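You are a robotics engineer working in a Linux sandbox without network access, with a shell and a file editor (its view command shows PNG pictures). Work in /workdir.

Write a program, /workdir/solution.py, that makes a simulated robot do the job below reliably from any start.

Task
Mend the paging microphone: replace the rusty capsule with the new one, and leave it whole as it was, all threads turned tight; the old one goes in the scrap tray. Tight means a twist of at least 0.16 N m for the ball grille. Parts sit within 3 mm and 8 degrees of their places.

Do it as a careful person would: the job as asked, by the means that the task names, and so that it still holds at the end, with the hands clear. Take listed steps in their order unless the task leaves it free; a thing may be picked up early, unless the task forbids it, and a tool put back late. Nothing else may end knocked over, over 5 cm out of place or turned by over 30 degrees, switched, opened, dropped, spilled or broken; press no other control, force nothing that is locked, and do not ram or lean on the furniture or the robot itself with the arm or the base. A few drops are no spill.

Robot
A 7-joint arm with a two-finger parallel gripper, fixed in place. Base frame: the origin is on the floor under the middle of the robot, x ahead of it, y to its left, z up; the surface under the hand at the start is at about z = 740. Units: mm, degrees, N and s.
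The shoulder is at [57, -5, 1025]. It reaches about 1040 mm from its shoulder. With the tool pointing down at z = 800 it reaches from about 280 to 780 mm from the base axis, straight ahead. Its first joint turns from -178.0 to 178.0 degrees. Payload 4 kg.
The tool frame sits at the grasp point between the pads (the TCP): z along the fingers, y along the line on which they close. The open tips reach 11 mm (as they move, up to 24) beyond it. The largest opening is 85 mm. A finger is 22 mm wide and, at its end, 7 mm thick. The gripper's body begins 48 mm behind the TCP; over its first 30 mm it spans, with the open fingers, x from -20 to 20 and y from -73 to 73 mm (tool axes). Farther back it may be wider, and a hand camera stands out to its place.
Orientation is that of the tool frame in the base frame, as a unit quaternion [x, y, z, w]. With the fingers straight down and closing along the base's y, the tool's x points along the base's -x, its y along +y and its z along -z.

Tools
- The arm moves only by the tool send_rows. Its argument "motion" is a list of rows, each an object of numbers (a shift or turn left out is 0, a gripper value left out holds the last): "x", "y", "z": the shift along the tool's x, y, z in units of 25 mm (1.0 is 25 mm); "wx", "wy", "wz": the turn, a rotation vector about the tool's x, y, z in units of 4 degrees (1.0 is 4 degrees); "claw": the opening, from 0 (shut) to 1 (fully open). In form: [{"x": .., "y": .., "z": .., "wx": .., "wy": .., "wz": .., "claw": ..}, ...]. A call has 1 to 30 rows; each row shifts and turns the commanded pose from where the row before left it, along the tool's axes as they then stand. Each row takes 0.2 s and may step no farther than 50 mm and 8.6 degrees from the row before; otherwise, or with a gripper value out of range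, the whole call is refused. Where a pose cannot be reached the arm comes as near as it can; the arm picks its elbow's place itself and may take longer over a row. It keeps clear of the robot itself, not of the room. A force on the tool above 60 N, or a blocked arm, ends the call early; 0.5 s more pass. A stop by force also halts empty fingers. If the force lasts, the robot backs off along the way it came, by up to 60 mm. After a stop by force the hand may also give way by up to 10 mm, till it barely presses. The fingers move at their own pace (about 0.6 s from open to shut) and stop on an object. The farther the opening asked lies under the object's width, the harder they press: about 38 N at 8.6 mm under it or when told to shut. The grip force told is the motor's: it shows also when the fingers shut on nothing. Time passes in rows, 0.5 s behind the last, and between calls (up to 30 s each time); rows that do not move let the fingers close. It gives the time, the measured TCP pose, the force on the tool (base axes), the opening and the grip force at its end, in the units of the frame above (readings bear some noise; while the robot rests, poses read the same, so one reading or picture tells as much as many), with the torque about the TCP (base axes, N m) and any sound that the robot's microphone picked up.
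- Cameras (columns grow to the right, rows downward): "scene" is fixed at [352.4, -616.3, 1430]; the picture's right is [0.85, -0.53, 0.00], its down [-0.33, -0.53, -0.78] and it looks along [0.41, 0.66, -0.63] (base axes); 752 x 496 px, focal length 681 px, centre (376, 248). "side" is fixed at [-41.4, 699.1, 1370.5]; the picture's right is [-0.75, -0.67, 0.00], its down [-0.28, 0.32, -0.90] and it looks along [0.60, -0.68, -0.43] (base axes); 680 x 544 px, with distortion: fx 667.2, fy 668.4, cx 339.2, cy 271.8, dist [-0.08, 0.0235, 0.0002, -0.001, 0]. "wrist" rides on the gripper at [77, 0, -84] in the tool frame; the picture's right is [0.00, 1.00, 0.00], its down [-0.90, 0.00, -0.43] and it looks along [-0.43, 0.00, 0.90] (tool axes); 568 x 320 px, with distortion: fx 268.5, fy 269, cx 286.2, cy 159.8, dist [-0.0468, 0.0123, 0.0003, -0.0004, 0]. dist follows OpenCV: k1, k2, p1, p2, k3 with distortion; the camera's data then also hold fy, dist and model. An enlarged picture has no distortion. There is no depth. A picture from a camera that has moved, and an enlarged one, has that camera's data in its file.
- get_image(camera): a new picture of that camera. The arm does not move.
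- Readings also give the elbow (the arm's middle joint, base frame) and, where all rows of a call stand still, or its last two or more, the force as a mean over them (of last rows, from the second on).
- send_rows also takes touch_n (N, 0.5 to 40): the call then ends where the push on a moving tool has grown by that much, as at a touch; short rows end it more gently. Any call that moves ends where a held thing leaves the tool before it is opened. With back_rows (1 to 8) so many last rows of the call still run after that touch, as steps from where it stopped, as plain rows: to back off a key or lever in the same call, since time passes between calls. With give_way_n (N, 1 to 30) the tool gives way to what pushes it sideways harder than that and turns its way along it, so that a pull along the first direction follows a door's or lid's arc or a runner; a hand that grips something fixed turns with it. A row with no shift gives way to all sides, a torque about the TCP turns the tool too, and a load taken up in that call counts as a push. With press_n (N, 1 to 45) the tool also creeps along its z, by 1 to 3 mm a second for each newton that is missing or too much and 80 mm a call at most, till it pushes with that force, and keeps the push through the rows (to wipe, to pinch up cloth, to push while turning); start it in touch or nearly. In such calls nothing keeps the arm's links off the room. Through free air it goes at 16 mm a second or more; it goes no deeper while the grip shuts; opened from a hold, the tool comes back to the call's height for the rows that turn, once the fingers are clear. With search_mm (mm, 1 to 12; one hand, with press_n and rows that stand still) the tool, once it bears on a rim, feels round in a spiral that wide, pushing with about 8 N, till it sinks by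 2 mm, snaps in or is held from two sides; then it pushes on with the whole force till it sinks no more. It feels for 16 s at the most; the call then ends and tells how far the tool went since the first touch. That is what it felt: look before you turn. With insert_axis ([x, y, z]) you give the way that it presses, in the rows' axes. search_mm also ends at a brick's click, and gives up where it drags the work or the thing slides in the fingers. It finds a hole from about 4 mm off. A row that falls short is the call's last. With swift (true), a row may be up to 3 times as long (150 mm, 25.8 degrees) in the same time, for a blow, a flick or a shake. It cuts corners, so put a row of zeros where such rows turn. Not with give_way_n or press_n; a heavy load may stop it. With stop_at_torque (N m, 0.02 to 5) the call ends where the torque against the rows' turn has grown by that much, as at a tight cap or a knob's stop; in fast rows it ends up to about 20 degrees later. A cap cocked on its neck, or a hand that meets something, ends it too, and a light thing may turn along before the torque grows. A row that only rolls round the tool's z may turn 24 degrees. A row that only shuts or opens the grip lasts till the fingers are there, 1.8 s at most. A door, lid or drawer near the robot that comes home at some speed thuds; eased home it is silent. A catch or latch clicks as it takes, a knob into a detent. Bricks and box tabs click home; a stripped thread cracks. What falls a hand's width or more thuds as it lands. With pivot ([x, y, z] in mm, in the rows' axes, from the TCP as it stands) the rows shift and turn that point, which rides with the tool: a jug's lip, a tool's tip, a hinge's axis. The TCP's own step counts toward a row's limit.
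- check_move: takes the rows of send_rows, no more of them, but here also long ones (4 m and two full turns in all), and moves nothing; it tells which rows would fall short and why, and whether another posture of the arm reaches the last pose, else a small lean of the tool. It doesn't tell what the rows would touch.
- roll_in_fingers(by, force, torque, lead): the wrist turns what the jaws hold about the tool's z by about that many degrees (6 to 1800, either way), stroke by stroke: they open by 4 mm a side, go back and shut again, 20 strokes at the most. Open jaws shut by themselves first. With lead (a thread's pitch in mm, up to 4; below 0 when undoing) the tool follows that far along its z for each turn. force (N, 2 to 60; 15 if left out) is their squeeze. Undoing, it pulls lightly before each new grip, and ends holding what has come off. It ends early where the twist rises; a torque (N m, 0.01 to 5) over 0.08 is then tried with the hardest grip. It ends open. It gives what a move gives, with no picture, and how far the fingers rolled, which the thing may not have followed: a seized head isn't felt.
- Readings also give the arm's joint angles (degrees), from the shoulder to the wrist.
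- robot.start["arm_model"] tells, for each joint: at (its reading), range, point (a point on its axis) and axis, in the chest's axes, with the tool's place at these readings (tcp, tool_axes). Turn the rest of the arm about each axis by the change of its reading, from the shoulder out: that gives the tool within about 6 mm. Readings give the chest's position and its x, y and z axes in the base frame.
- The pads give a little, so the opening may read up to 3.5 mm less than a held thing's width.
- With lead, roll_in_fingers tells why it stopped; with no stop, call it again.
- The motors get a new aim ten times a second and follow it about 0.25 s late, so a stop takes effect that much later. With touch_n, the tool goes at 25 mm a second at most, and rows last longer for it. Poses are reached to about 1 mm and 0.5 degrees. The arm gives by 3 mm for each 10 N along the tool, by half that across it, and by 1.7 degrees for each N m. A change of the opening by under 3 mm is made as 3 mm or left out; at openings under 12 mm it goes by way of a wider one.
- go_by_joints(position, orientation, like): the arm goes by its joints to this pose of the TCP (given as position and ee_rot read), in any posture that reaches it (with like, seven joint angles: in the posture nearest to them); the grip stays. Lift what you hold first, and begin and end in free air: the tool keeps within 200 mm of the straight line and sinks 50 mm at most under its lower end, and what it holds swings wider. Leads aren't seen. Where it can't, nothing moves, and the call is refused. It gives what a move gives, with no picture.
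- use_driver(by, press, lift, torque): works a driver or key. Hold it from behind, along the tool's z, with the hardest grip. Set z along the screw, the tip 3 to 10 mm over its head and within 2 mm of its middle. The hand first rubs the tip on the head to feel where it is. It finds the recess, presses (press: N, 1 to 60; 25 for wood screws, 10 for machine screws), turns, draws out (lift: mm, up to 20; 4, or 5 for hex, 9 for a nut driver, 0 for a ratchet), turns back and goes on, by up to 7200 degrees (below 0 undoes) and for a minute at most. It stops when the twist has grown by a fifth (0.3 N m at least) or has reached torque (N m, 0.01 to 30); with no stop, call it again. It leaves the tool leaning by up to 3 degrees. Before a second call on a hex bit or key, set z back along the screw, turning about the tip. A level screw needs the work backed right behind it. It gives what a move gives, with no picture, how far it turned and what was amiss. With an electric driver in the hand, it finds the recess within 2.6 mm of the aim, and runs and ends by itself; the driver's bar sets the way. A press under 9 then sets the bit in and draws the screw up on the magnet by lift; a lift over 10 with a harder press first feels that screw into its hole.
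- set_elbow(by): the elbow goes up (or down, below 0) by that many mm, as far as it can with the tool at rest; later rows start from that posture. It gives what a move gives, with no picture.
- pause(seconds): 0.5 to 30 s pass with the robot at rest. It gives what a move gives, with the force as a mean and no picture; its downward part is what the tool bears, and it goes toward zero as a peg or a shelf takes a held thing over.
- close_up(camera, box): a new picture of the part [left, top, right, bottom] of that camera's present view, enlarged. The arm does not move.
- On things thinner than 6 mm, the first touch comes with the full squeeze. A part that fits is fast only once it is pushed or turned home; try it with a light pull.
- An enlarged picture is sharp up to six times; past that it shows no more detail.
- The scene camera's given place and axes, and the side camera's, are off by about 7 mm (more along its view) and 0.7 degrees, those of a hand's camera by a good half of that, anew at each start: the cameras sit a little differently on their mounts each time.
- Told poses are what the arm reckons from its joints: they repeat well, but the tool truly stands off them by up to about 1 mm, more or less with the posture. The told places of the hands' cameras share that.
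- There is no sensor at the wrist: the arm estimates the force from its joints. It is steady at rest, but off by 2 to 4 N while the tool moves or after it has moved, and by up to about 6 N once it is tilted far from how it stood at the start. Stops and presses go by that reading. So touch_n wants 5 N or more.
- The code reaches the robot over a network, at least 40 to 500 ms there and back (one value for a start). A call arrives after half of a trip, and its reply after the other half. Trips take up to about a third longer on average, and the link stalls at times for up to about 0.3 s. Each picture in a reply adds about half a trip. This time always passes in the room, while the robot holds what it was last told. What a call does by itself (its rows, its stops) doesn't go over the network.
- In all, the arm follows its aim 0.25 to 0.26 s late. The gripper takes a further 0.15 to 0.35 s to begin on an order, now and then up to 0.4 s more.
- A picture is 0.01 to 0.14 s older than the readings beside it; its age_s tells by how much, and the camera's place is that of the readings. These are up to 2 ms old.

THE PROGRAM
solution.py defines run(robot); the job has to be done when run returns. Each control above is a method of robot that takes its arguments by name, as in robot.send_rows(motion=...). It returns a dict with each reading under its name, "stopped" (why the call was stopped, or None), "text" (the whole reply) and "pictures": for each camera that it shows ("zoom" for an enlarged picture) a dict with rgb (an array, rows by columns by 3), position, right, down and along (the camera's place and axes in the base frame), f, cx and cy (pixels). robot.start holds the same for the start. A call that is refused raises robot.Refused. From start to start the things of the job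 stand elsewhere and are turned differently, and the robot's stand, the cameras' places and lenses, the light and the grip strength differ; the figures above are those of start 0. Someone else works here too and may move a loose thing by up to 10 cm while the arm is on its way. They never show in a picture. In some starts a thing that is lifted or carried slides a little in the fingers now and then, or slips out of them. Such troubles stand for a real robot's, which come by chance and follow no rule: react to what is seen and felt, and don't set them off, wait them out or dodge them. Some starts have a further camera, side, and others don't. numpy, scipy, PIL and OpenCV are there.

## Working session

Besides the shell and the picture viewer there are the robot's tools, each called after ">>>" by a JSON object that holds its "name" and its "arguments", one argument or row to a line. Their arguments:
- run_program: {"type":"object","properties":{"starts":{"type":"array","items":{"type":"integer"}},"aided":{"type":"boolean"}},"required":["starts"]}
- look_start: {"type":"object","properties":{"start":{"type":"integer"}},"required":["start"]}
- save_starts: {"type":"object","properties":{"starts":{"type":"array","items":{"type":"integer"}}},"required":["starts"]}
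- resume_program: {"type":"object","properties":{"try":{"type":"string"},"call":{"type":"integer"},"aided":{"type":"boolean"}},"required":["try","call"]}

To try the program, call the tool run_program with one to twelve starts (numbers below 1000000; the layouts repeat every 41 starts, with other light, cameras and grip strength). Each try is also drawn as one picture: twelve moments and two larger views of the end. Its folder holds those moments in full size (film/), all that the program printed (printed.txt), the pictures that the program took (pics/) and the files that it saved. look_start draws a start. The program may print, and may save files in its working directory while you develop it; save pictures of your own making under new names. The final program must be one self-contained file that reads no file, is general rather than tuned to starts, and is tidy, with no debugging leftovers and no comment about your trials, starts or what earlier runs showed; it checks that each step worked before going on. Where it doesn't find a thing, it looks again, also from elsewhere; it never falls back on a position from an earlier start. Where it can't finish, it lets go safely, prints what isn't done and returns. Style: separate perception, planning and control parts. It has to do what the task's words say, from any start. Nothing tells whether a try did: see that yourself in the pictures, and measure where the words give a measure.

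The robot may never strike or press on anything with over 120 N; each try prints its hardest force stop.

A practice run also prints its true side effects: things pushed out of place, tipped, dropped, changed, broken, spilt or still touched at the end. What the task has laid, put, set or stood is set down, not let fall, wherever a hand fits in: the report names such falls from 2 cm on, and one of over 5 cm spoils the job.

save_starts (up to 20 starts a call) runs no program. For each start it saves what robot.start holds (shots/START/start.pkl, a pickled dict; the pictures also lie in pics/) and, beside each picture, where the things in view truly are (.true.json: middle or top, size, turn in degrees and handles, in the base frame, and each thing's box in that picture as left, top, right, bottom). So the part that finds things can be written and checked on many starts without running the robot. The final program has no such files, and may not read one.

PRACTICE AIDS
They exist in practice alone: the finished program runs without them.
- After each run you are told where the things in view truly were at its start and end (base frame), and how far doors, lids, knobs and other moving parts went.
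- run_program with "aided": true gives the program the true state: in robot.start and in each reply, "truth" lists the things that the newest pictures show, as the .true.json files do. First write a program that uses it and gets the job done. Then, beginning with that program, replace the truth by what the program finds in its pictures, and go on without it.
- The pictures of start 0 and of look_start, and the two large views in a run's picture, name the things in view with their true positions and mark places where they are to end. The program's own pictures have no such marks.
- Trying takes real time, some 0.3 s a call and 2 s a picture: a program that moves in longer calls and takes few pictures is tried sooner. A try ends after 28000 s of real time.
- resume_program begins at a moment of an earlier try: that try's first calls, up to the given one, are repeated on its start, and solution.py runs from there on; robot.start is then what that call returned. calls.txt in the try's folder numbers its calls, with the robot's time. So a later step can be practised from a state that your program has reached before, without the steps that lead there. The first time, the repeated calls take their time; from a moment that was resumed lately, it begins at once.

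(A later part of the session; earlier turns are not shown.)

```bash
cd /workdir; cat dev/src/60_carrier.py dev/src/62_scout.py dev/src/70_job.py
```

```text
# ======================================================================================
# Control: carrying
# ======================================================================================

class Carrier:
    """Takes the hand over the bench, closes it on parts and puts them down."""
    STAND_OFF = 45.0

    def __init__(self, arm, bench):
        self.arm, self.bench = arm, bench
        self.grip = None

    def waypoints(self, goal):
        """Up, across and down to a goal."""
        start = self.arm.aim
        height = travel_height(self.bench, start, goal, self.grip.points if self.grip else np.zeros((0, 3)))
        return [start.at_height(height), goal.at_height(height), goal]

    def travel(self, goal):
        for waypoint in self.waypoints(goal):
            if np.linalg.norm(waypoint.origin - self.arm.aim.origin) > 1 or turn_between(waypoint, self.arm.aim) > 1:
                self.arm.move(waypoint)

    def can_reach(self, frame):
        return self.arm.can_follow(self.waypoints(frame.shifted(self.STAND_OFF * UP)) + [frame])

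    def approach(self, frame):
        """Goes the last stretch to a grasp with open fingers, ready to stop at a touch."""
        if self.arm.feel(frame, 8, step=5):
            raise Mishap('the hand met something on its way to a grasp')

    def close_on(self, grip):
        """Shuts the fingers and tells whether they found the part between them."""
        self.arm.grip(grip.squeeze)
        if grip.part.give:
            return self.arm.squeeze > 0.8 or self.arm.width > grip.squeeze + 1
        return abs(self.arm.width - grip.width) < 3.6

    def take_hold(self, grip, pose):
        """Notes that the fingers now hold a part which they have closed on at this pose."""
        centre = self.arm.frame.to_tool(pose).centre * [1, 0, 1]
        self.grip = replace(grip, pose=Pose(centre, grip.pose.axis))
        self.bench.loose.pop(grip.part, None)

    def lower(self, frame, beyond):
        """Lowers what is held to a frame, and a little beyond, until it rests; tells how high above it that is."""
        for _ in range(3):
            before = self.arm.frame.origin[2]
            stopped = self.arm.feel(frame.shifted(-beyond * UP), 6)
            height = self.arm.frame.origin[2]
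            if not stopped or height < frame.origin[2] + 2 or before - height < 2:
                break
        return self.arm.frame.origin[2] - frame.origin[2]

    def let_go(self, gap=12):
        self.arm.grip(self.arm.width + gap)
        self.grip = None
        self.arm.rise(self.STAND_OFF)

    def set_down(self, spots):
        """Sets what is held down on the first of these spots that takes it."""
        for spot in spots:
            frame = plan_setting_down(self.bench, self.grip, spot)
            if frame is None or not self.can_reach(frame):
                continue
            self.travel(frame.shifted(32 * UP))
            if self.lower(frame, beyond=5) < 14:
                self.bench.loose[self.grip.part] = frame.to_base(self.grip.pose)
                self.let_go()
                return
            self.bench.blocked.append(spot)
        raise Mishap(f'there is no room to set the {self.grip.part.name} down')

    def park(self):
        self.set_down(parking_spots(self.bench, self.grip.part))


# ======================================================================================
# Control: looking
# ======================================================================================

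def survey(arm, eyes):
    """Finds the board roughly with the fixed cameras, then the board and the microphone from above."""
    hint = match(eyes.fixed(), BOARD, np.array([600, 0, BOARD_TOP]), 450).centre
    for aside, nearer in ((0, 0), (0, 120), (-200, 60), (200, 60), (-400, 100), (400, 100)):
        spot = hint + [-nearer, aside, 0]
        arm.go_by_joints(viewpoint(None, spot, 325, twist=0, lean=20))
        views = [eyes.wide()]
        board = match(views, BOARD, spot, 250)
        microphone = measure_microphone(views, board.centre, 220, height_slack=10)
        if microphone is not None:
            return Bench(board, microphone, stack=[RUSTY_CAPSULE, FOAM, GRILLE])
    raise Mishap('the microphone is nowhere to be seen')


class Scout:
    """Takes the wrist camera to where things can be seen, and keeps the record of the bench up to date."""

    def __init__(self, carrier, eyes):
        self.carrier, self.eyes, self.bench = carrier, eyes, carrier.bench

    def face(self, point, distance, twist, lean=0):
        self.carrier.travel(viewpoint(self.bench, point, distance, twist, lean))

    def both_sides(self):
        """Two headings of the camera that tell depth between them, the nearer one first."""
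        return (55, -55) if attitude(self.carrier.arm.aim)[0] > 0 else (-55, 55)

    def calibrate(self):
        """Looks at the microphone from all round, which tells the camera's mount and the layout of the board."""
        bench, views = self.bench, []
        for distance, twist in ((280, 0), (280, 120), (190, 120), (190, 0), (280, -120), (190, -120)):
            self.face(bench.microphone, distance, twist)
            views.append(self.eyes.wide())
        microphone = self.eyes.calibrate(views, bench.microphone)
        if microphone is None:
            raise Mishap('the microphone does not show clearly')
        bench.microphone = microphone
        bench.board = measure_fixture(views, BOARD, bench.board.centre, 60) or bench.board
        bench.tray = measure_fixture(views, TRAY, bench.board.centre, 260)
        bench.holder = measure_fixture(views, HOLDER, bench.board.centre, 260)
        sightings = [point for view in views for point in bench.sightings(view, NEW_CAPSULE)[:1]]
        if sightings:
            bench.loose[NEW_CAPSULE] = Pose(np.median(sightings, axis=0))

    def lookouts(self, near=None):
        """Wide views, first of the surroundings of a point, then of the whole work area from several sides."""
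        if near is not None:
            self.face(at_height(near, BOARD_TOP), 260, 0, lean=15)
            yield self.eyes.wide()
        for back, left, twist in ((0, 0, 0), (-180, 0, 0), (-60, -150, 90), (-60, 150, -90), (-60, 0, 140),
                                  (-60, -260, -60), (-60, 260, 60)):
            self.face(self.bench.place(back, left), 290, twist, lean=15)
            yield self.eyes.wide()

    def find_microphone(self, twist):
        """Measures the microphone's place from right above, after a search if it is no longer there."""
        bench, lookouts = self.bench, self.lookouts(self.bench.microphone)
        while True:
            self.face(bench.microphone, 190, twist)
            view = self.eyes.close(bench.microphone + 10 * UP, 72)
            found = fit([view], BASE, Pose(bench.microphone), shift=(6, 6, 0), reach=7)
            if found.support > 0.5:
                bench.microphone = found.pose.centre
                return
            places = (measure_microphone([view], bench.microphone, 150) for view in lookouts)
            place = next((place for place in places if place is not None), None)
            if place is None:
                raise Mishap('the microphone is nowhere to be seen')
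            bench.microphone = place

    def find_tray(self):
        bench = self.bench
        near = bench.tray.centre if bench.tray else None
        for view in self.lookouts(near):
            tray = measure_fixture([view], TRAY, bench.board.centre, 330)
            if tray:
                bench.tray = tray
                return view
        raise Mishap('the scrap tray is nowhere to be seen')

    def inspect_neck(self):
        """The uppermost part on the microphone and its pose, as part_on_neck tells them."""
        views = []
        for twist in self.both_sides():
            self.find_microphone(twist)
            views.append(self.eyes.close(at_height(self.bench.microphone, GRILLE.seat), 38))
        return part_on_neck(views, self.bench.microphone)

    def examine(self, part, point):
        """The pose of a loose part that is about at this point, or None if it is not."""
        first, second = self.both_sides()
        self.face(point, 110, first)
        views = [self.eyes.close(point, part.radius + 24)]
        pixels = blobs(views[0], part, point)
        if not pixels:
            return None
        point = views[0].point_at(pixels[0], point[2])
        self.face(point, 110, second)
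        views.append(self.eyes.close(point, part.radius + 24))
        return pose_on_bench(views, part, pixels[0], self.bench.floor(point))

    def find(self, part):
        """The pose of a loose part, which is looked for where it was last seen and then everywhere."""
        last = self.bench.loose.pop(part, None)
        leads = (point for view in self.lookouts(last and last.centre) for point in self.bench.sightings(view, part)[:3])
        for point in itertools.chain([last.centre] if last else [], leads):
            pose = self.examine(part, point)
            if pose:
                self.bench.loose[part] = pose
                return pose
        raise Mishap(f'the {part.name} is nowhere to be seen')

    def look_again(self, part, pose):
        """A loose part's pose as seen from where the hand is now, provided that it has stayed in its place."""
        views = [self.eyes.close(pose.centre, part.radius + 14)]
        found = fit(views, part.shape, pose, shift=(3, 3, 0), turn=(0, 0, 4), reach=4)
        if not shown_in_all(views, part, found.pose) or level_distance(found.pose.centre, pose.centre) > 4:
            raise Mishap(f'the {part.name} has been moved')
        return found.pose


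# ======================================================================================
# Control: the job
# ======================================================================================

class Repair:
    """Looks at the microphone, does the step that is due, and so on until the job is done."""
    STROKE, PITCH = 300.0, 1.0
    TIGHT = 0.25
    MOST_STEPS = 30

    def __init__(self, arm, eyes, bench):
        self.arm, self.bench = arm, bench
        self.carrier = Carrier(arm, bench)
        self.scout = Scout(self.carrier, eyes)
        self.top_pose = None
        self.scrapped = False
        self.tight = False

    # ---- the state of the job ----

    @property
    def snapped(self):
        """Whether the capsule in the socket was last heard to snap home."""
        return [sound for sound in self.arm.sounds if sound in ('snap', 'pop')][-1:] == ['snap']

    @property
    def top_is_seated(self):
        seat = self.bench.stack[-1].seated(self.bench.microphone)
        return abs(self.top_pose.centre[2] - seat.centre[2]) < 2.2 and self.top_pose.tilt < 6

    def left_to_do(self):
        stack = self.bench.stack
        done = {'the rusty capsule is not in the scrap tray': self.scrapped,
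                'the new capsule is not fitted': NEW_CAPSULE in stack and self.snapped,
                'the foam liner is not on': FOAM in stack,
                'the ball grille is not on': GRILLE in stack,
                'the ball grille is not tight': self.tight}
        return [what for what, is_done in done.items() if not is_done]

    def review(self):
        """Brings the record of what is on the microphone in line with what is seen."""
        stack = self.bench.stack
        part, pose = self.scout.inspect_neck()
        if part is None:
            stack[:] = [RUSTY_CAPSULE] if RUSTY_CAPSULE in stack else []
        elif part in stack:
            del stack[stack.index(part) + 1:]
        else:
            stack.append(part)
            self.bench.loose.pop(part, None)
        self.top_pose = pose or RUSTY_CAPSULE.seated(self.bench.microphone)

    def next_step(self):
        stack = self.bench.stack
        if RUSTY_CAPSULE in stack:
            return self.take_off
        if not self.scrapped:
            return self.scrap
        if not stack:
            return self.fit_capsule
        if stack == [NEW_CAPSULE]:
            return self.fit_foam if self.snapped else self.press_capsule
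        if stack[:2] != [NEW_CAPSULE, FOAM] or not self.snapped:
            return self.take_off
        if GRILLE not in stack:
            return self.fit_grille if self.top_is_seated else self.take_off
        if not self.tight:
            return self.tighten
        return None if self.top_is_seated else self.take_off

    def work(self):
        calibrated = False
        for _ in range(self.MOST_STEPS):
            try:
                if not calibrated:
                    self.scout.calibrate()
                    calibrated = True
                if self.carrier.grip:
                    self.carrier.park()
                self.review()
                step = self.next_step()
                if step is None:
                    return
                step()
            except Mishap as mishap:
                print(f'Starting the step over: {mishap}')
                self.back_off()

    def back_off(self):
        """Frees the hand after a mishap; a part that it still holds stays in it."""
        grip = self.carrier.grip
        if grip and not self.carrier.close_on(grip):
            self.bench.loose[grip.part] = Pose(at_height(self.arm.frame.origin, BOARD_TOP + grip.part.radius))
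            self.carrier.grip = None
        if self.carrier.grip:
            self.arm.rise(self.carrier.STAND_OFF)
        else:
            self.carrier.let_go()

    # ---- taking apart ----

    def take_off(self):
        part = self.bench.stack[-1]
        self.tight = False
        if part is GRILLE:
            self.unscrew()
        elif not self.pull_off(part):
            return
        if part is RUSTY_CAPSULE:
            self.put_in_tray()
        else:
            self.carrier.park()

    def grip_top_part(self, twist, opening):
        """Closes the hand on the uppermost part from above; tells whether it is there."""
        grip = top_grip(self.bench.stack[-1])
        frame = above(self.bench.microphone, self.top_pose.centre[2] + grip.part.grip_height, twist)
        self.arm.grip(opening)
        self.carrier.travel(frame.shifted(self.carrier.STAND_OFF * UP))
        self.carrier.approach(frame)
        return self.carrier.close_on(grip)

    def lift_top_part(self, height):
        part = self.bench.stack.pop()
        self.carrier.grip = top_grip(part)
        self.arm.rise(height, step=8, give_way_n=2)

    def unscrew(self):
        start = -self.STROKE / 2
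        if not self.grip_top_part(start, 85):
            raise Mishap('the fingers did not close on the ball grille')
        height = self.top_pose.centre[2] + GRILLE.grip_height
        for _ in range(8):
            rise = self.PITCH * self.STROKE / 360
            self.arm.roll(-self.STROKE, sink=-rise)
            if not self.arm.feel(self.arm.aim.shifted(7 * UP), 6, step=2):
                self.lift_top_part(50)
                return
            height += rise
            self.regrip(height, start)
        raise Mishap('the ball grille does not come off')

    def regrip(self, height, twist):
        """Lets the grille go, turns the hand back to this twist and takes it again."""
        self.arm.grip(2 * GRILLE.radius + 14)
        self.arm.roll(attitude(self.arm.aim)[0] - twist)
        self.arm.check_aim()
        self.arm.move(above(self.bench.microphone, height, twist))
        if not self.carrier.close_on(top_grip(GRILLE)):
            raise Mishap('the fingers did not close on the ball grille')

    def pull_off(self, part):
        """Pulls the foam or a capsule straight off; tells whether it was there."""
        if not self.grip_top_part(0, 2 * part.radius + 20):
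            if part is not RUSTY_CAPSULE:
                raise Mishap(f'the fingers did not close on the {part.name}')
            self.bench.stack.pop()
            self.carrier.let_go()
            return False
        self.lift_top_part(45)
        return True

    def put_in_tray(self):
        self.scout.find_tray()
        tray = self.bench.tray
        self.carrier.set_down([tray.centre + along * bearing(tray.heading) for along in (0, 15, -15)])

    def scrap(self):
        """Makes sure that the rusty capsule is in the tray, or else brings it there."""
        view = self.scout.find_tray()
        self.scrapped = any(self.bench.in_tray(point) for point in self.bench.sightings(view, RUSTY_CAPSULE))
        if not self.scrapped:
            self.pick_up(RUSTY_CAPSULE, to_mount=False)
            self.put_in_tray()

    # ---- putting together ----

    def pick_up(self, part, to_mount=True):
        carrier = self.carrier
        pose = self.scout.find(part)
        grasps = plan_grasps(self.bench, part, pose, to_mount)
        grasp = next((grasp for grasp in grasps if carrier.can_reach(grasp.frame)), None)
        if grasp is None:
            raise Mishap(f'the {part.name} cannot be taken where it lies')
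        self.arm.grip(grasp.opening)
        carrier.travel(grasp.frame.shifted(carrier.STAND_OFF * grasp.way_out))
        seen = self.scout.look_again(part, pose)
        carrier.approach(grasp.frame.shifted(seen.centre - pose.centre))
        if not carrier.close_on(grasp.grip):
            raise Mishap(f'the fingers did not close on the {part.name}')
        carrier.take_hold(grasp.grip, seen)
        self.arm.rise(carrier.STAND_OFF, step=10)

    def bring_over_neck(self, twist=None):
        """Holds the part in the hand right over its seat; gives the tool frame in which it would be seated."""
        bench, grip = self.bench, self.carrier.grip
        self.scout.find_microphone(attitude(plan_mounting(bench, grip))[0] if twist is None else twist)
        seat = grip.part.seated(bench.microphone)
        if twist is None:
            frame = plan_mounting(bench, grip)
        else:
            axes = above(seat.centre, 0, twist).axes
            frame = Frame(seat.centre - axes @ grip.pose.centre, axes)
        self.carrier.travel(frame.shifted((bench.summit + 14 - seat.centre[2] + grip.part.half_length) * UP))
        return frame

    def leave_on_neck(self):
        self.bench.stack.append(self.carrier.grip.part)
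        self.carrier.let_go()

    def fit_capsule(self):
        self.pick_up(NEW_CAPSULE)
        frame = plan_mounting(self.bench, self.carrier.grip)
        if frame is None or not self.carrier.can_reach(frame):
            self.carrier.park()
            return
        frame = self.bring_over_neck()
        if self.carrier.lower(frame, beyond=2) > 3:
            self.arm.press_down(10, rows=3, search_mm=4)
            if self.arm.frame.origin[2] > frame.origin[2] + 3:
                raise Mishap('the new capsule did not go into its socket')
        self.leave_on_neck()

    def press_capsule(self):
        """Presses the capsule home with the tips of the shut fingers."""
        top = self.top_pose.centre[2] + NEW_CAPSULE.half_length
        frame = above(self.bench.microphone, top + fingertip_reach(0))
        self.arm.grip(0)
        self.carrier.travel(frame.shifted(16 * UP))
        self.carrier.lower(frame, beyond=3)
        self.arm.press_down(32, rows=4)
        self.arm.rise(self.carrier.STAND_OFF)
        self.arm.grip(50)

    def fit_foam(self):
        self.pick_up(FOAM)
        frame = self.bring_over_neck(twist=0)
        if self.carrier.lower(frame, beyond=1.5) > 4:
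            raise Mishap('the foam liner did not slide over the capsule')
        self.leave_on_neck()

    def fit_grille(self):
        self.pick_up(GRILLE)
        frame = self.bring_over_neck(twist=self.STROKE / 2)
        if self.carrier.lower(frame, beyond=0) > 12:
            raise Mishap('the ball grille did not slide over the foam liner')
        self.bench.stack.append(GRILLE)
        self.carrier.grip = None
        self.arm.roll(self.STROKE, press_n=5, stop_at_torque=0.35)
        self.screw_down(turned=self.STROKE)

    def tighten(self):
        if not self.grip_top_part(self.STROKE / 2, 85):
            raise Mishap('the fingers did not close on the ball grille')
        self.screw_down(turned=np.inf)

    def screw_down(self, turned):
        """Turns the grille on, slowly where its stop may be near, until it holds against the hand."""
        for _ in range(8):
            self.regrip(GRILLE.seat + GRILLE.grip_height + 1, self.STROKE / 2)
            step = 4 if turned > 1.5 * self.STROKE else 15
            turned += self.STROKE
            if self.arm.roll(self.STROKE, step, sink=2.5, stop_at_torque=0.3) and self.twist_at_stop() > self.TIGHT:
                self.tight = True
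                self.carrier.let_go()
                return
        raise Mishap('the ball grille does not get tight')

    def twist_at_stop(self):
        """Turns a little further and lets the grille go; gives the twist that it bore."""
        self.arm.roll(4, step=2)
        held = self.arm.torque
        self.arm.grip(2 * GRILLE.radius + 14)
        return held - self.arm.torque


def run(robot):
    arm = Arm(robot)
    eyes = Eyes(robot, arm)
    repair = Repair(arm, eyes, survey(arm, eyes))
    repair.work()
    left = repair.left_to_do()
    print('Not done: ' + '; '.join(left) if left else 'The microphone is mended.')
```

```bash
cd /workdir; cat dev/hook.py dev/hook2.py dev/sub.py dev/dv.py dev/e11.py; ls dev runs start0 shots | head -150
```

```text
# ---- dev hook ----
import pickle as _pickle
_log=open('log.txt','w')
np.set_printoptions(precision=1,suppress=True,linewidth=200)
def log(*a):
    _log.write(' '.join(map(str,a))+'\n'); _log.flush()
class _Cut(Exception): pass
class _Proxy:
    def __init__(s,robot):
        s._r=robot; s.start=robot.start; s.Refused=robot.Refused; s.last=robot.start; s.truth={}; s.n=0; s.tag=''; s.np=0; s.cap=900
    def __getattr__(s,name):
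        fn=getattr(s._r,name)
        def call(**k):
            if s.last.get('t',0)>s.cap: raise _Cut()
            r=fn(**k); s.n+=1
            if 'position' in r: s.last=r
            if r.get('truth') and r.get('pictures'): s.truth={t['name']:t for t in r['truth'] if 'centre' in t}
            if name in('get_image','close_up'):
                pc=r['pictures']['zoom' if name=='close_up' else k['camera']]; f=f'p{s.n:03d}{s.tag}'; s.lastpic=f
                _pickle.dump(dict(pic=pc,last={a:b for a,b in s.last.items() if a not in('pictures','truth')},truth=r.get('truth')),open(f+'.pkl','wb'))
                log(f'  [{s.n}] pic',k['camera'],k.get('box',''))
            elif name=='check_move': log(f'  [{s.n}] check_move',r['text'].replace('\n',' | ')[:400])
            else:
                kk={a:(np.round(b,2).tolist() if not isinstance(b,bool) else b) for a,b in k.items() if a not in('motion','position','orientation','like')}
                m=k.get('motion',[]); d=f"n{len(m)}"+(f" claw{m[0]['claw']*85:.1f}" if m and 'claw' in m[0] else '')+(f" roll{sum(x['wz'] for x in m)*4:.0f}" if m and 'wz' in m[0] and 'x' not in m[0] else '')
                extra=[l for l in r['text'].split('\n') if not l.startswith(('t:','position','ee_rot','force:','ft_torque','gripper_w','finger_f','joint ang','elbow','chest','joints allow','mean force','stopped'))]
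                F=Frame(np.array(r['position']),Rotation.from_quat(r['ee_rot']).as_matrix()); tw,le=attitude(F)
                log(f'  [{s.n}]',name if name!='send_rows' else d,kk or '','t',r.get('t'),'p',r.get('position'),f'tw{tw:.0f} le{np.linalg.norm(le):.0f}','F',r.get('mean force',r.get('force')),'Tz',r['ft_torque'][2],'w',r.get('gripper_width'),r.get('finger_force'),'q',np.round(r.get('joint angles')).astype(int).tolist(),str(r.get('stopped') or '').replace('stopped in row','ST').replace('the force on the tool changed by as much as was asked','touch')[:44],*extra[:3])
            return r
        return call
_run=run
def run(robot):
    global ROBOT
    ROBOT=_Proxy(robot)
    if 'scene' not in (robot.start.get('pictures') or {}):
        ROBOT.start=dict(robot.start,pictures={c:robot.get_image(camera=c)['pictures'][c] for c in ('wrist','scene')})
    try: _run(ROBOT)
    except _Cut: print('CUT OFF')
def _T(n):
    t=ROBOT.truth.get(n); return None if t is None else np.array(t['centre'])
def _err(part,pose):
    if pose is None: return 'None'
    t=ROBOT.truth.get(part.name)
    return f"{pose.centre} tilt{pose.tilt:.0f} h{heading_of(pose.axis):.0f}"+(f" err{pose.centre-t['centre']} ttilt{t['tilt']}" if t else '')
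def _wrap(cls,name,after=None,before=None):
    fn=getattr(cls,name)
    def w(self,*a,**k):
        old=ROBOT.tag; ROBOT.tag=name
        if before: before(self,*a,**k)
        try: r=fn(self,*a,**k)
        except Mishap as e:
            if not hasattr(e,'seen'): e.seen=1; log('!! MISHAP in',name,e)
            raise
        finally: ROBOT.tag=old
        if after: after(self,r,*a,**k)
        return r
    setattr(cls,name,w)
def _cal(s,r):
    b=s.bench; log('# cal mount',np.array2string(s.eyes.first_view.mount,precision=2),'mic',b.microphone,'board',b.board.centre,'tray',b.tray and b.tray.centre,'holder',b.holder and b.holder.centre,'cap',b.loose.get(NEW_CAPSULE) and b.loose[NEW_CAPSULE].centre)
_wrap(Scout,'calibrate',_cal)
_wrap(Scout,'examine',lambda s,r,part,point: log('# examine',part.name,point,'->',_err(part,r)))
_wrap(Scout,'look_again',lambda s,r,part,pose: log('# again',part.name,_err(part,r),'d',r.centre-pose.centre))
_wrap(Scout,'inspect_neck',lambda s,r: log('# neck',r[0] and r[0].name,r[0] and _err(*r)))
_wrap(Scout,'find_microphone',lambda s,r,*a: log('# mic',s.bench.microphone,_T('paging microphone'),ROBOT.truth.get('paging microphone',{}).get('yaw')))
_wrap(Scout,'find_tray',lambda s,r: log('# tray',s.bench.tray.centre,_T('scrap tray')))
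for _n in 'take_off scrap fit_capsule press_capsule fit_foam fit_grille tighten'.split():
    _wrap(Repair,_n,before=lambda s,_n=_n: log('## STEP',_n,[p.name for p in s.bench.stack],s.arm.sounds,'t',s.arm.reading['t']))
_wrap(Repair,'twist_at_stop',lambda s,r: log('# twist',round(r,2)))
_wrap(Repair,'back_off')
_wrap(Carrier,'lower',lambda s,r,*a,**k: log('# lower',round(r,1)))
def _inhand(s,*a,**k):
    g=s.grip
    if not g: return
    c=s.arm.frame.to_base(g.pose); _EYES[0].close(c.centre,g.part.radius+14); t=ROBOT.truth.get(g.part.name)
    log('# inhand',g.part.name,g.pose.centre,np.array2string(g.pose.axis,precision=2),'slide',t and s.arm.frame.to_tool(Pose(np.array(t['centre']))).centre-g.pose.centre,'tilt',round(c.tilt),t and t['tilt'])
_wrap(Carrier,'lower',before=_inhand)
_EYES=[]; _wrap(Eyes,'__init__',lambda s,r,*a: _EYES.append(s))
_pg=plan_grasps
def plan_grasps(*a):
    G=_pg(*a)
    for g in G[:1]:
        ax=g.grip.pose.axis; log('# plan',len(G),f"sl{np.degrees(np.arccos(-ax[2])):.0f}{'E' if abs(ax[1])>.5 else ''} le{lean_of(g.frame):.0f} tw{attitude(g.frame)[0]:.0f} ro{roll_of(g.frame):.2f} op{g.opening:.0f} c{g.cost:.1f} strain{strain(g.frame):.2f}")
    return G
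def sub(f,a,b):
    p='/workdir/dev/src/'+f; s=open(p).read(); assert s.count(a)==1,(f,s.count(a),a); open(p,'w').write(s.replace(a,b))
import glob,pickle,json,sys
_src=''.join(open(f).read() for f in sorted(glob.glob('/workdir/dev/src/*.py')))
exec(compile(_src,'solution','exec'),globals())
np.set_printoptions(precision=2,suppress=True,linewidth=200)
def load(f,m=np.zeros(6),hide=True):
    d=pickle.load(open(f,'rb')); L=d['last']; hand=Frame(np.array(L['position']),Rotation.from_quat(L['ee_rot']).as_matrix())
    wrist=np.linalg.norm(np.array(d['pic']['position'])-hand.origin)<130
    v=View(d['pic'],m)
    if wrist and hide: v.hide_fingers(hand,L['gripper_width'])
    v.name=f; v.raw=d['pic']['rgb']; v.truth={t['name']:t for t in d['truth'] or [] if 'centre' in t}
    v.hand=hand; v.w=L['gripper_width']; return v
def draw(v,items=(),cue=None,txt=''):
    im=(255*(v.raw[:,:,::-1]/255)**0.7).astype(np.uint8).copy()
    if cue is not None: im=cv2.cvtColor(cv2.normalize(cue,None,0,255,cv2.NORM_MINMAX).astype(np.uint8),cv2.COLOR_GRAY2BGR)
    cv2.drawContours(im,cv2.findContours(1-v.open,cv2.RETR_LIST,cv2.CHAIN_APPROX_SIMPLE)[0],-1,(255,0,255),1)
    for shape,pose in items:
        F=pose if isinstance(pose,Frame) else pose.frame; P,N=shape.outline((v.origin-F.origin)@F.axes)
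        for u in np.clip(v.project(F.points(P)),-1e4,1e4): cv2.circle(im,tuple((u*8).astype(int)),8,(0,255,255),-1,cv2.LINE_AA,3)
        for u in find_edges(v,shape,F,1.2).pixels: cv2.circle(im,tuple((u*8).astype(int)),8,(0,0,255),-1,cv2.LINE_AA,3)
    cv2.putText(im,txt,(4,18),0,0.6,(0,255,255),2)
    return im
def tile(ims,n,w,out='/workdir/dev/m.png'):
    h=int(w*ims[0].shape[0]/ims[0].shape[1]); ims=[cv2.resize(i,(w,h),interpolation=cv2.INTER_AREA) for i in ims]
    while len(ims)%n: ims.append(ims[0]*0)
    cv2.imwrite(out,np.vstack([np.hstack(ims[i:i+n]) for i in range(0,len(ims),n)]))
def truth(s):
    T={}
    for f in glob.glob(f'/workdir/shots/{s}/pics/*.true.json'):
        for t in json.load(open(f))['things']:
            if 'centre' in t: T[t['name']]=t
    return T
def run(robot):
    robot.cap=2000
    a=Arm(robot); e=Eyes(robot,a); e.first_view.remount(np.array([-1.,1.67,2.03,0.08,-0.1,-0.06]))
    m=np.array([684.5,-169.5,749]); B=Bench(replace(BOARD.form,centre=m+[47,0,0],heading=90),m,replace(TRAY.form,centre=m+[5,170,0],heading=90),replace(HOLDER.form,centre=m+[5,-150,0]),stack=[RUSTY_CAPSULE,FOAM,GRILLE])
    C=Carrier(a,B); S=Scout(C,e)
    def tr(n): 
        t=robot.truth.get(n); return t and (t['centre'],t['tilt'])
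    a.grip(66); a.rise(30); a.rise(30)
    for d,h in ((0,0),(1,90),(1,200),(1.6,90),(1.6,0),(1.6,-90),(2.2,-90),(2.2,180),(0,0),(3,90),(0,0),(3,-90),(0,0)):
        S.find_microphone(150); m=B.microphone; e.close(at_height(m,864),38); g=tr('ball grille')
        a.move(above(m,900,150)); a.move(above(m,g[0][2]+5,150),step=8); a.grip(0)
        a.move(a.aim.shifted(d*bearing(h))); F=a.reading['force']; n=len(a.sounds)
        a.feel(a.aim.shifted(7*UP),6,step=2); off=a.frame.origin-m; a.rise(50,step=8,give_way_n=2); a.move(above(m,945,150))
        robot.tag='chk'; e.close(at_height(m,864),38); robot.tag=''
        log('# TRIAL',d,h,'grille',g,'F',F,'off',off[:2],'foam',tr('foam liner'),'rusty',tr('rusty capsule'),a.sounds[n:])
        a.move(above(m,915,150)); a.feel(above(m,870,150),6); log('# down',a.frame.origin-m); 
        if a.frame.origin[2]>882: 
            a.press_down(6,rows=3,search_mm=4); log('# search',a.frame.origin-m)
        a.grip(66); a.rise(30)
dev:
build.sh
dv.py
e1.py
e10.py
e11.py
e2.py
e3.py
e4.py
e5.py
e6.py
e7.py
e8.py
e9.py
hook.py
hook2.py
kin.py
lib0.py
lib1.py
m.png
m2.png
mm.py
mont.py
mounts.pkl
ov.py
p0.py
scene0.png
scene1.png
side0.png
side1.png
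src
sub.py
summ.py
t1.py
t10.py
t11.py
t2.py
t3.py
t4.py
t5.py
t6.py
t7.py
t8.py
t9.py
wrist0.png
wrist1.png

runs:
003_start0
004_start5
005_start5
006_start5
007_start5
008_start5
009_start1
009_start2
009_start20
009_start26
009_start33
009_start4
010_start5
011_start1
011_start2
011_start5
011_start7
012_start0
012_start13
012_start25
012_start3
012_start30
012_start7
013_start0
013_start2
013_start3
013_start7
014_start3
015_start3

shots:
0
1
10
11
12
13
14
15
16
17
18
19
2
20
21
22
23
24
25
26
27
28
29
3
30
31
32
33
34
35
36
37
38
39
4
5
6
7
8
9

start0:
pics
```

View /workdir/start0/pics/000_scene.png

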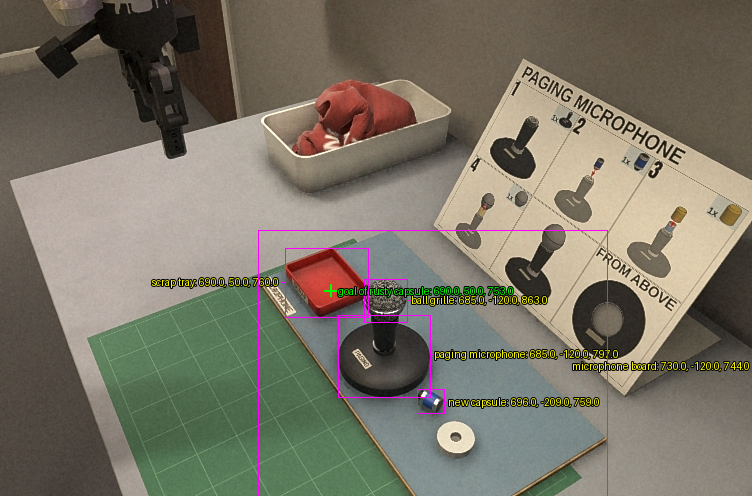

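```bash
cd /workdir; for s in 0 2 7; do echo == $s; awk '/STEP fit_grille/{f=1} f' runs/013_start$s/log.txt | grep -v "pic\|# mic" | tail -n +14 | head -26 | cut -c1-230 | sed 's/ q \[[^]]*\]//'; done; grep "^#" runs/015_start3/log.txt | cut -c1-220
```

```text
== 0
  [1002] n5  t 1656.0 p [545.7, -58.5, 812.6] tw-53 le0 F [1.0, 0.9, -1.8] Tz -0.1 w 51.5 37.6 
  [1003] n6  t 1657.9 p [545.4, -58.2, 939.3] tw-53 le0 F [1.5, 0.5, -2.3] Tz -0.05 w 51.5 37.8 
  [1004] n27  t 1664.0 p [684.5, -119.8, 938.1] tw150 le0 F [1.4, 0.0, -1.9] Tz 0.1 w 51.5 37.5 
  [1006] n1  t 1665.2 p [685.1, -119.7, 918.1] tw150 le0 F [-0.4, 0.9, -1.7] Tz 0.01 w 51.5 37.7 
# inhand ball grille [-0.4  0.   3.4] [-0. -0. -1.] slide [ 1.1 -0.9  0.7] tilt 0 1
  [1008] n17 {'touch_n': 6} t 1669.6 p [684.6, -119.9, 874.7] tw150 le0 F [1.0, 0.2, -0.8] Tz 0.11 w 51.5 38.1 stopped in row 17: the force on the tool changed by as much as was asked; t
  [1009] n3 {'touch_n': 6} t 1671.0 p [684.6, -120.1, 874.7] tw150 le0 F [1.1, 1.8, -1.3] Tz -0.01 w 51.5 37.6 stopped in row 3: the force on the tool changed by as much as was asked; th
# lower 7.3
  [1010] n14 {'press_n': 5, 'stop_at_torque': 0.35} t 1682.9 p [685.4, -120.0, 869.7] tw-150 le0 F [0.4, -0.3, 3.9] Tz 0.04 w 51.5 38.2 
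  [1011] n1 claw66.0  t 1684.6 p [685.4, -119.9, 869.7] tw-150 le0 F [0.76, 0.23, -1.11] Tz 0.02 w 66.0 0.0 
  [1012] n14  t 1690.0 p [684.6, -119.6, 865.6] tw150 le0 F [1.4, 1.2, -1.2] Tz -0.03 w 66.0 0.0 
  [1013] n1  t 1690.9 p [683.5, -120.2, 864.3] tw150 le1 F [0.5, 0.6, -1.5] Tz 0.05 w 66.0 0.0 
  [1014] n1 claw0.0  t 1692.7 p [684.3, -119.8, 864.9] tw150 le0 F [2.18, 1.21, -1.73] Tz 0.05 w 51.3 37.9 
  [1015] n20 {'stop_at_torque': 0.3} t 1698.0 p [684.1, -120.5, 864.1] tw-150 le0 F [3.3, 1.8, 0.5] Tz -0.07 w 51.3 37.6 
  [1016] n1 claw66.0  t 1699.2 p [683.4, -120.7, 862.2] tw-150 le1 F [2.23, 0.34, -0.76] Tz -0.02 w 66.0 0.1 
  [1017] n14  t 1704.6 p [683.0, -120.7, 862.5] tw150 le0 F [1.6, 1.1, -0.4] Tz -0.01 w 66.0 0.1 
  [1018] n1  t 1705.5 p [684.4, -120.6, 870.0] tw150 le0 F [0.0, 0.4, -0.2] Tz -0.06 w 66.0 0.0 
  [1019] n1 claw0.0  t 1707.6 p [684.8, -120.1, 870.2] tw150 le0 F [1.39, 1.42, -0.62] Tz 0.11 w 51.5 37.8 
  [1020] n30 {'stop_at_torque': 0.3} t 1714.3 p [684.5, -120.2, 869.9] tw30 le0 F [3.8, 1.7, -0.4] Tz -0.1 w 51.5 37.9 
  [1021] n30 {'stop_at_torque': 0.3} t 1725.2 p [684.3, -120.3, 869.6] tw-74 le0 F [2.1, 2.4, -0.9] Tz -0.02 w 51.5 37.8 stopped in row 28: the torque grew by the amount asked; the commanded pose 
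  [1022] n2  t 1726.3 p [684.4, -120.3, 869.5] tw-77 le0 F [1.5, 1.3, -1.2] Tz -0.09 w 51.5 37.0 
  [1023] n1 claw66.0  t 1727.5 p [684.4, -120.3, 869.6] tw-77 le0 F [1.33, 1.0, -1.29] Tz -0.1 w 66.0 0.1 
# twist 0.01
  [1024] n1 claw66.0  t 1728.4 p [684.4, -120.2, 869.6] tw-77 le0 F [1.29, 0.87, -1.26] Tz -0.1 w 66.0 0.1 
  [1025] n10  t 1732.9 p [683.7, -120.7, 869.4] tw150 le0 F [0.8, 0.7, -1.1] Tz -0.06 w 66.0 0.1 
  [1026] n1  t 1733.8 p [684.1, -120.4, 869.2] tw150 le0 F [0.6, 0.4, -0.7] Tz -0.05 w 66.0 0.0 
== 2
  [414] n5  t 641.2 p [497.7, -159.7, 813.7] tw-50 le0 F [0.4, 1.1, -1.5] Tz 0.02 w 51.3 27.1 
  [415] n6  t 643.0 p [497.7, -159.6, 939.6] tw-50 le0 F [-0.1, 1.8, -1.3] Tz -0.08 w 51.3 26.7 
  [416] n27  t 649.0 p [634.3, -222.0, 939.2] tw150 le0 F [-0.8, 0.5, -1.1] Tz 0.03 w 51.3 27.7 
  [418] n1  t 650.1 p [633.1, -221.7, 917.7] tw150 le0 F [0.4, 1.2, -1.8] Tz -0.04 w 51.3 27.6 
# inhand ball grille [-0.2  0.   4.3] [-0. -0. -1.] slide [ 0.8  0.4 -1.6] tilt 0 0
  [420] n17 {'touch_n': 6} t 654.4 p [633.4, -221.9, 873.6] tw150 le0 F [-1.1, 0.7, 0.7] Tz -0.02 w 51.3 27.6 stopped in row 17: the force on the tool changed by as much as was asked; t
  [421] n2 {'touch_n': 6} t 655.6 p [633.5, -221.8, 873.6] tw150 le0 F [-1.1, 0.1, 0.2] Tz 0.0 w 51.3 26.5 stopped in row 2: the force on the tool changed by as much as was asked; th
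# lower 5.3
  [422] n14 {'press_n': 5, 'stop_at_torque': 0.35} t 664.3 p [634.1, -221.4, 868.8] tw-150 le0 F [0.4, 1.9, 3.8] Tz 0.2 w 51.3 27.0 
  [423] n1 claw66.0  t 665.7 p [633.9, -221.5, 868.8] tw-151 le0 F [-0.21, -0.13, -0.87] Tz 0.11 w 66.1 0.1 
  [424] n14  t 671.1 p [633.5, -222.3, 865.6] tw151 le0 F [0.4, -0.1, 0.0] Tz -0.01 w 66.1 0.1 
  [425] n1  t 672.0 p [633.5, -222.2, 865.6] tw151 le0 F [0.2, -0.3, -0.2] Tz -0.02 w 66.1 0.0 
  [426] n1 claw0.0  t 673.6 p [634.2, -221.5, 866.3] tw150 le0 F [1.66, 1.09, 0.34] Tz -0.05 w 51.3 28.1 
  [427] n20 {'stop_at_torque': 0.3} t 678.7 p [633.9, -221.6, 865.1] tw-150 le0 F [0.5, 3.2, 1.3] Tz 0.01 w 51.3 27.3 
  [428] n1 claw66.0  t 680.8 p [633.9, -221.6, 865.2] tw-150 le0 F [0.35, 0.77, -0.62] Tz -0.01 w 66.1 0.0 
  [429] n14  t 686.7 p [633.1, -222.5, 863.3] tw150 le0 F [-0.2, 1.1, -1.8] Tz 0.0 w 66.1 0.1 
  [430] n1  t 687.4 p [633.8, -221.7, 870.2] tw150 le0 F [0.0, -0.2, -1.3] Tz -0.01 w 66.1 0.0 
  [431] n1 claw0.0  t 689.1 p [633.7, -221.2, 870.0] tw149 le0 F [-0.32, 0.09, 0.01] Tz -0.07 w 51.7 27.6 
  [432] n30 {'stop_at_torque': 0.3} t 696.9 p [634.5, -221.6, 869.7] tw30 le0 F [2.6, 0.7, -0.9] Tz -0.15 w 51.3 27.6 
  [433] n30 {'stop_at_torque': 0.3} t 706.3 p [633.6, -222.2, 869.4] tw-90 le0 F [-2.4, -0.7, 0.5] Tz 0.0 w 51.3 27.3 
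  [434] n15 {'stop_at_torque': 0.3} t 710.3 p [633.0, -221.8, 869.2] tw-150 le0 F [-3.5, -0.7, 0.3] Tz 0.0 w 51.3 27.5 
  [435] n1 claw66.0  t 711.5 p [633.9, -221.8, 869.7] tw-151 le0 F [-1.19, -0.19, -0.31] Tz 0.01 w 66.1 0.1 
  [436] n14  t 716.9 p [633.6, -221.4, 870.1] tw150 le0 F [-0.6, 1.3, -1.0] Tz -0.11 w 66.1 0.0 
  [437] n1  t 717.7 p [633.6, -221.7, 872.1] tw150 le0 F [0.2, 1.5, -1.4] Tz -0.2 w 66.1 0.1 
  [438] n1 claw0.0  t 719.4 p [633.8, -221.6, 872.2] tw150 le0 F [-0.38, 1.7, 0.33] Tz -0.18 w 51.7 27.6 
  [439] n30 {'stop_at_torque': 0.3} t 729.2 p [633.9, -221.6, 872.0] tw51 le0 F [-0.3, 0.6, -1.6] Tz -0.01 w 51.7 27.3 stopped in row 26: the torque grew by the amount asked; the commanded pose 
== 7
  [244] n5  t 375.1 p [446.2, -61.8, 811.8] tw-51 le0 F [-0.4, -1.2, -2.7] Tz -0.01 w 51.5 36.3 
  [245] n6  t 376.9 p [445.3, -61.3, 939.5] tw-51 le0 F [0.6, -1.9, -0.9] Tz -0.02 w 51.5 36.1 
  [246] n27  t 382.9 p [584.3, -120.0, 939.2] tw150 le0 F [0.0, -0.9, -0.8] Tz 0.08 w 51.5 36.8 
  [248] n1  t 384.2 p [585.1, -120.6, 918.1] tw150 le0 F [0.5, 0.0, -0.3] Tz -0.1 w 51.5 35.9 
# inhand ball grille [0.5 0.  3.7] [-0. -0. -1.] slide [ 1.4  0.4 -1.6] tilt 0 0
  [250] n17 {'touch_n': 6} t 388.6 p [585.1, -120.0, 872.4] tw150 le0 F [0.1, -0.2, 2.0] Tz -0.1 w 51.5 36.6 stopped in row 17: the force on the tool changed by as much as was asked; t
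  [251] n2 {'touch_n': 6} t 389.7 p [585.7, -120.9, 868.5] tw150 le0 F [3.2, 0.1, 1.4] Tz -0.03 w 51.5 36.1 
# lower 0.8
  [252] n14 {'press_n': 5, 'stop_at_torque': 0.35} t 398.2 p [586.2, -120.0, 867.6] tw-150 le0 F [1.0, 1.3, 4.6] Tz -0.1 w 51.2 36.1 
  [253] n1 claw66.0  t 399.9 p [586.1, -120.1, 867.6] tw-150 le0 F [0.83, 0.15, -0.27] Tz -0.11 w 66.0 0.1 
  [254] n14  t 404.9 p [584.4, -121.5, 864.7] tw150 le0 F [1.8, -0.9, -1.2] Tz 0.01 w 66.0 0.0 
  [255] n1  t 405.7 p [584.1, -121.5, 865.7] tw150 le0 F [1.8, -1.1, -1.4] Tz -0.02 w 66.0 0.0 
  [256] n1 claw0.0  t 407.7 p [584.8, -120.2, 866.3] tw150 le0 F [3.93, -0.34, -1.42] Tz 0.04 w 51.2 36.5 
  [257] n20 {'stop_at_torque': 0.3} t 412.7 p [584.9, -120.6, 865.7] tw-150 le0 F [2.5, 1.2, 1.5] Tz 0.01 w 51.2 36.8 
  [258] n1 claw66.0  t 413.9 p [584.0, -121.4, 863.5] tw-150 le0 F [1.76, 0.27, 0.25] Tz 0.02 w 66.0 0.0 
  [259] n14  t 418.8 p [584.1, -121.8, 864.5] tw150 le0 F [1.0, -0.2, -1.2] Tz -0.08 w 66.0 0.1 
  [260] n1  t 419.6 p [583.9, -120.1, 869.4] tw150 le0 F [0.8, 1.1, -1.3] Tz -0.03 w 66.0 0.0 
  [261] n1 claw0.0  t 421.3 p [584.2, -119.8, 869.7] tw150 le0 F [1.12, 0.77, -0.75] Tz -0.02 w 51.5 36.9 
  [262] n30 {'stop_at_torque': 0.3} t 428.0 p [585.5, -120.3, 869.6] tw30 le0 F [4.3, -0.3, 1.3] Tz -0.05 w 51.5 36.1 
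  [263] n30 {'stop_at_torque': 0.3} t 435.4 p [584.2, -121.3, 869.3] tw-90 le0 F [1.6, -2.7, 0.5] Tz -0.01 w 51.5 37.1 
  [264] n15 {'stop_at_torque': 0.3} t 439.0 p [583.7, -120.8, 869.0] tw-150 le0 F [1.0, -2.0, -1.0] Tz -0.02 w 51.5 36.6 
  [265] n1 claw66.0  t 440.2 p [584.3, -120.1, 869.8] tw-150 le0 F [1.67, -0.61, -2.23] Tz -0.06 w 66.0 0.1 
  [266] n14  t 445.4 p [584.0, -120.5, 869.7] tw150 le0 F [2.1, -0.2, -0.3] Tz -0.03 w 66.0 0.1 
  [267] n1  t 446.2 p [584.4, -120.3, 871.7] tw150 le0 F [1.2, 0.2, -1.7] Tz -0.06 w 66.0 0.1 
  [268] n1 claw0.0  t 447.9 p [584.3, -120.5, 872.1] tw150 le0 F [1.3, 0.16, -1.71] Tz -0.07 w 51.5 37.2 
  [269] n30 {'stop_at_torque': 0.3} t 456.1 p [584.6, -120.5, 871.7] tw30 le0 F [2.0, -1.1, -1.4] Tz -0.04 w 51.5 36.4 
# TRIAL 0 0 grille ([684.0, -171.0, 866.0], 0) F [3.5, 0.1, 1.8] off [-0.4 -0.4] foam ([684.0, -171.0, 860.0], 0) rusty None []
# down [  0.3   0.1 122. ]
# TRIAL 1 90 grille ([684.0, -171.0, 866.0], 0) F [3.2, -1.4, 2.5] off [-0.2  0.6] foam ([684.0, -171.0, 860.0], 0) rusty None []
# down [  0.5   0.4 122.5]
# TRIAL 1 200 grille ([684.0, -171.0, 866.0], 0) F [3.8, 1.5, 3.3] off [0.3 0.6] foam ([683.0, -172.0, 860.0], 0) rusty None []
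# down [ -0.3   0.  126.6]
# TRIAL 1.6 90 grille ([686.0, -170.0, 869.0], 6) F [2.6, -0.5, 1.6] off [0.2 0.5] foam ([683.0, -172.0, 860.0], 0) rusty None []
# down [  0.4  -1.4 128.1]
# TRIAL 1.6 0 grille ([683.0, -172.0, 866.0], 0) F [-0.8, -0.5, 3.2] off [2.  0.7] foam ([683.0, -172.0, 860.0], 0) rusty None []
# down [ -0.1  -0.3 126.5]
# TRIAL 1.6 -90 grille ([683.0, -172.0, 866.0], 0) F [3.8, 2.3, 3.6] off [ 0.7 -0.1] foam ([682.0, -171.0, 905.0], 1) rusty ([682.0, -172.0, 855.0], 0) []
# down [  0.7   0.1 122.7]
# TRIAL 2.2 -90 grille ([682.0, -172.0, 866.0], 0) F [1.3, 3.1, 1.4] off [ 0.1 -2. ] foam ([682.0, -170.0, 905.0], 5) rusty ([682.0, -172.0, 856.0], 0) ['pop']
# down [ -0.7  -0.5 126.1]
# TRIAL 2.2 180 grille ([679.0, -176.0, 869.0], 8) F [5.6, -0.4, 1.5] off [-2.2 -0.3] foam None rusty ([682.0, -172.0, 856.0], 0) []
# down [  0.8  -0.1 135.6]
# search [ -0.1   1.  123.4]
# TRIAL 0 0 grille ([682.0, -172.0, 866.0], 0) F [3.1, -0.5, 3.2] off [0.2 0.3] foam ([682.0, -172.0, 860.0], 0) rusty None []
# down [  0.2   0.7 122.2]
# TRIAL 3 90 grille ([682.0, -172.0, 866.0], 0) F [4.4, -1.8, 2.8] off [-0.1  1.2] foam None rusty ([682.0, -172.0, 856.0], 0) []
# down [  0.2   1.  134.9]
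# search [  0.5   0.3 122.4]
# TRIAL 0 0 grille ([682.0, -172.0, 866.0], 0) F [2.2, 1.1, 2.2] off [-0.2 -0.6] foam ([682.0, -173.0, 860.0], 0) rusty None []
# down [  0.6   0.4 122.2]
# TRIAL 3 -90 grille ([682.0, -172.0, 866.0], 0) F [1.4, 3.3, 1.7] off [ 0.2 -2.4] foam ([681.0, -172.0, 860.0], 0) rusty None []
# down [  0.4   0.  122.5]
# TRIAL 0 0 grille ([682.0, -172.0, 866.0], 0) F [3.2, 1.1, 1.2] off [0.3 0.1] foam ([681.0, -172.0, 860.0], 0) rusty None []
# down [  0.8  -0.6 125.4]
```

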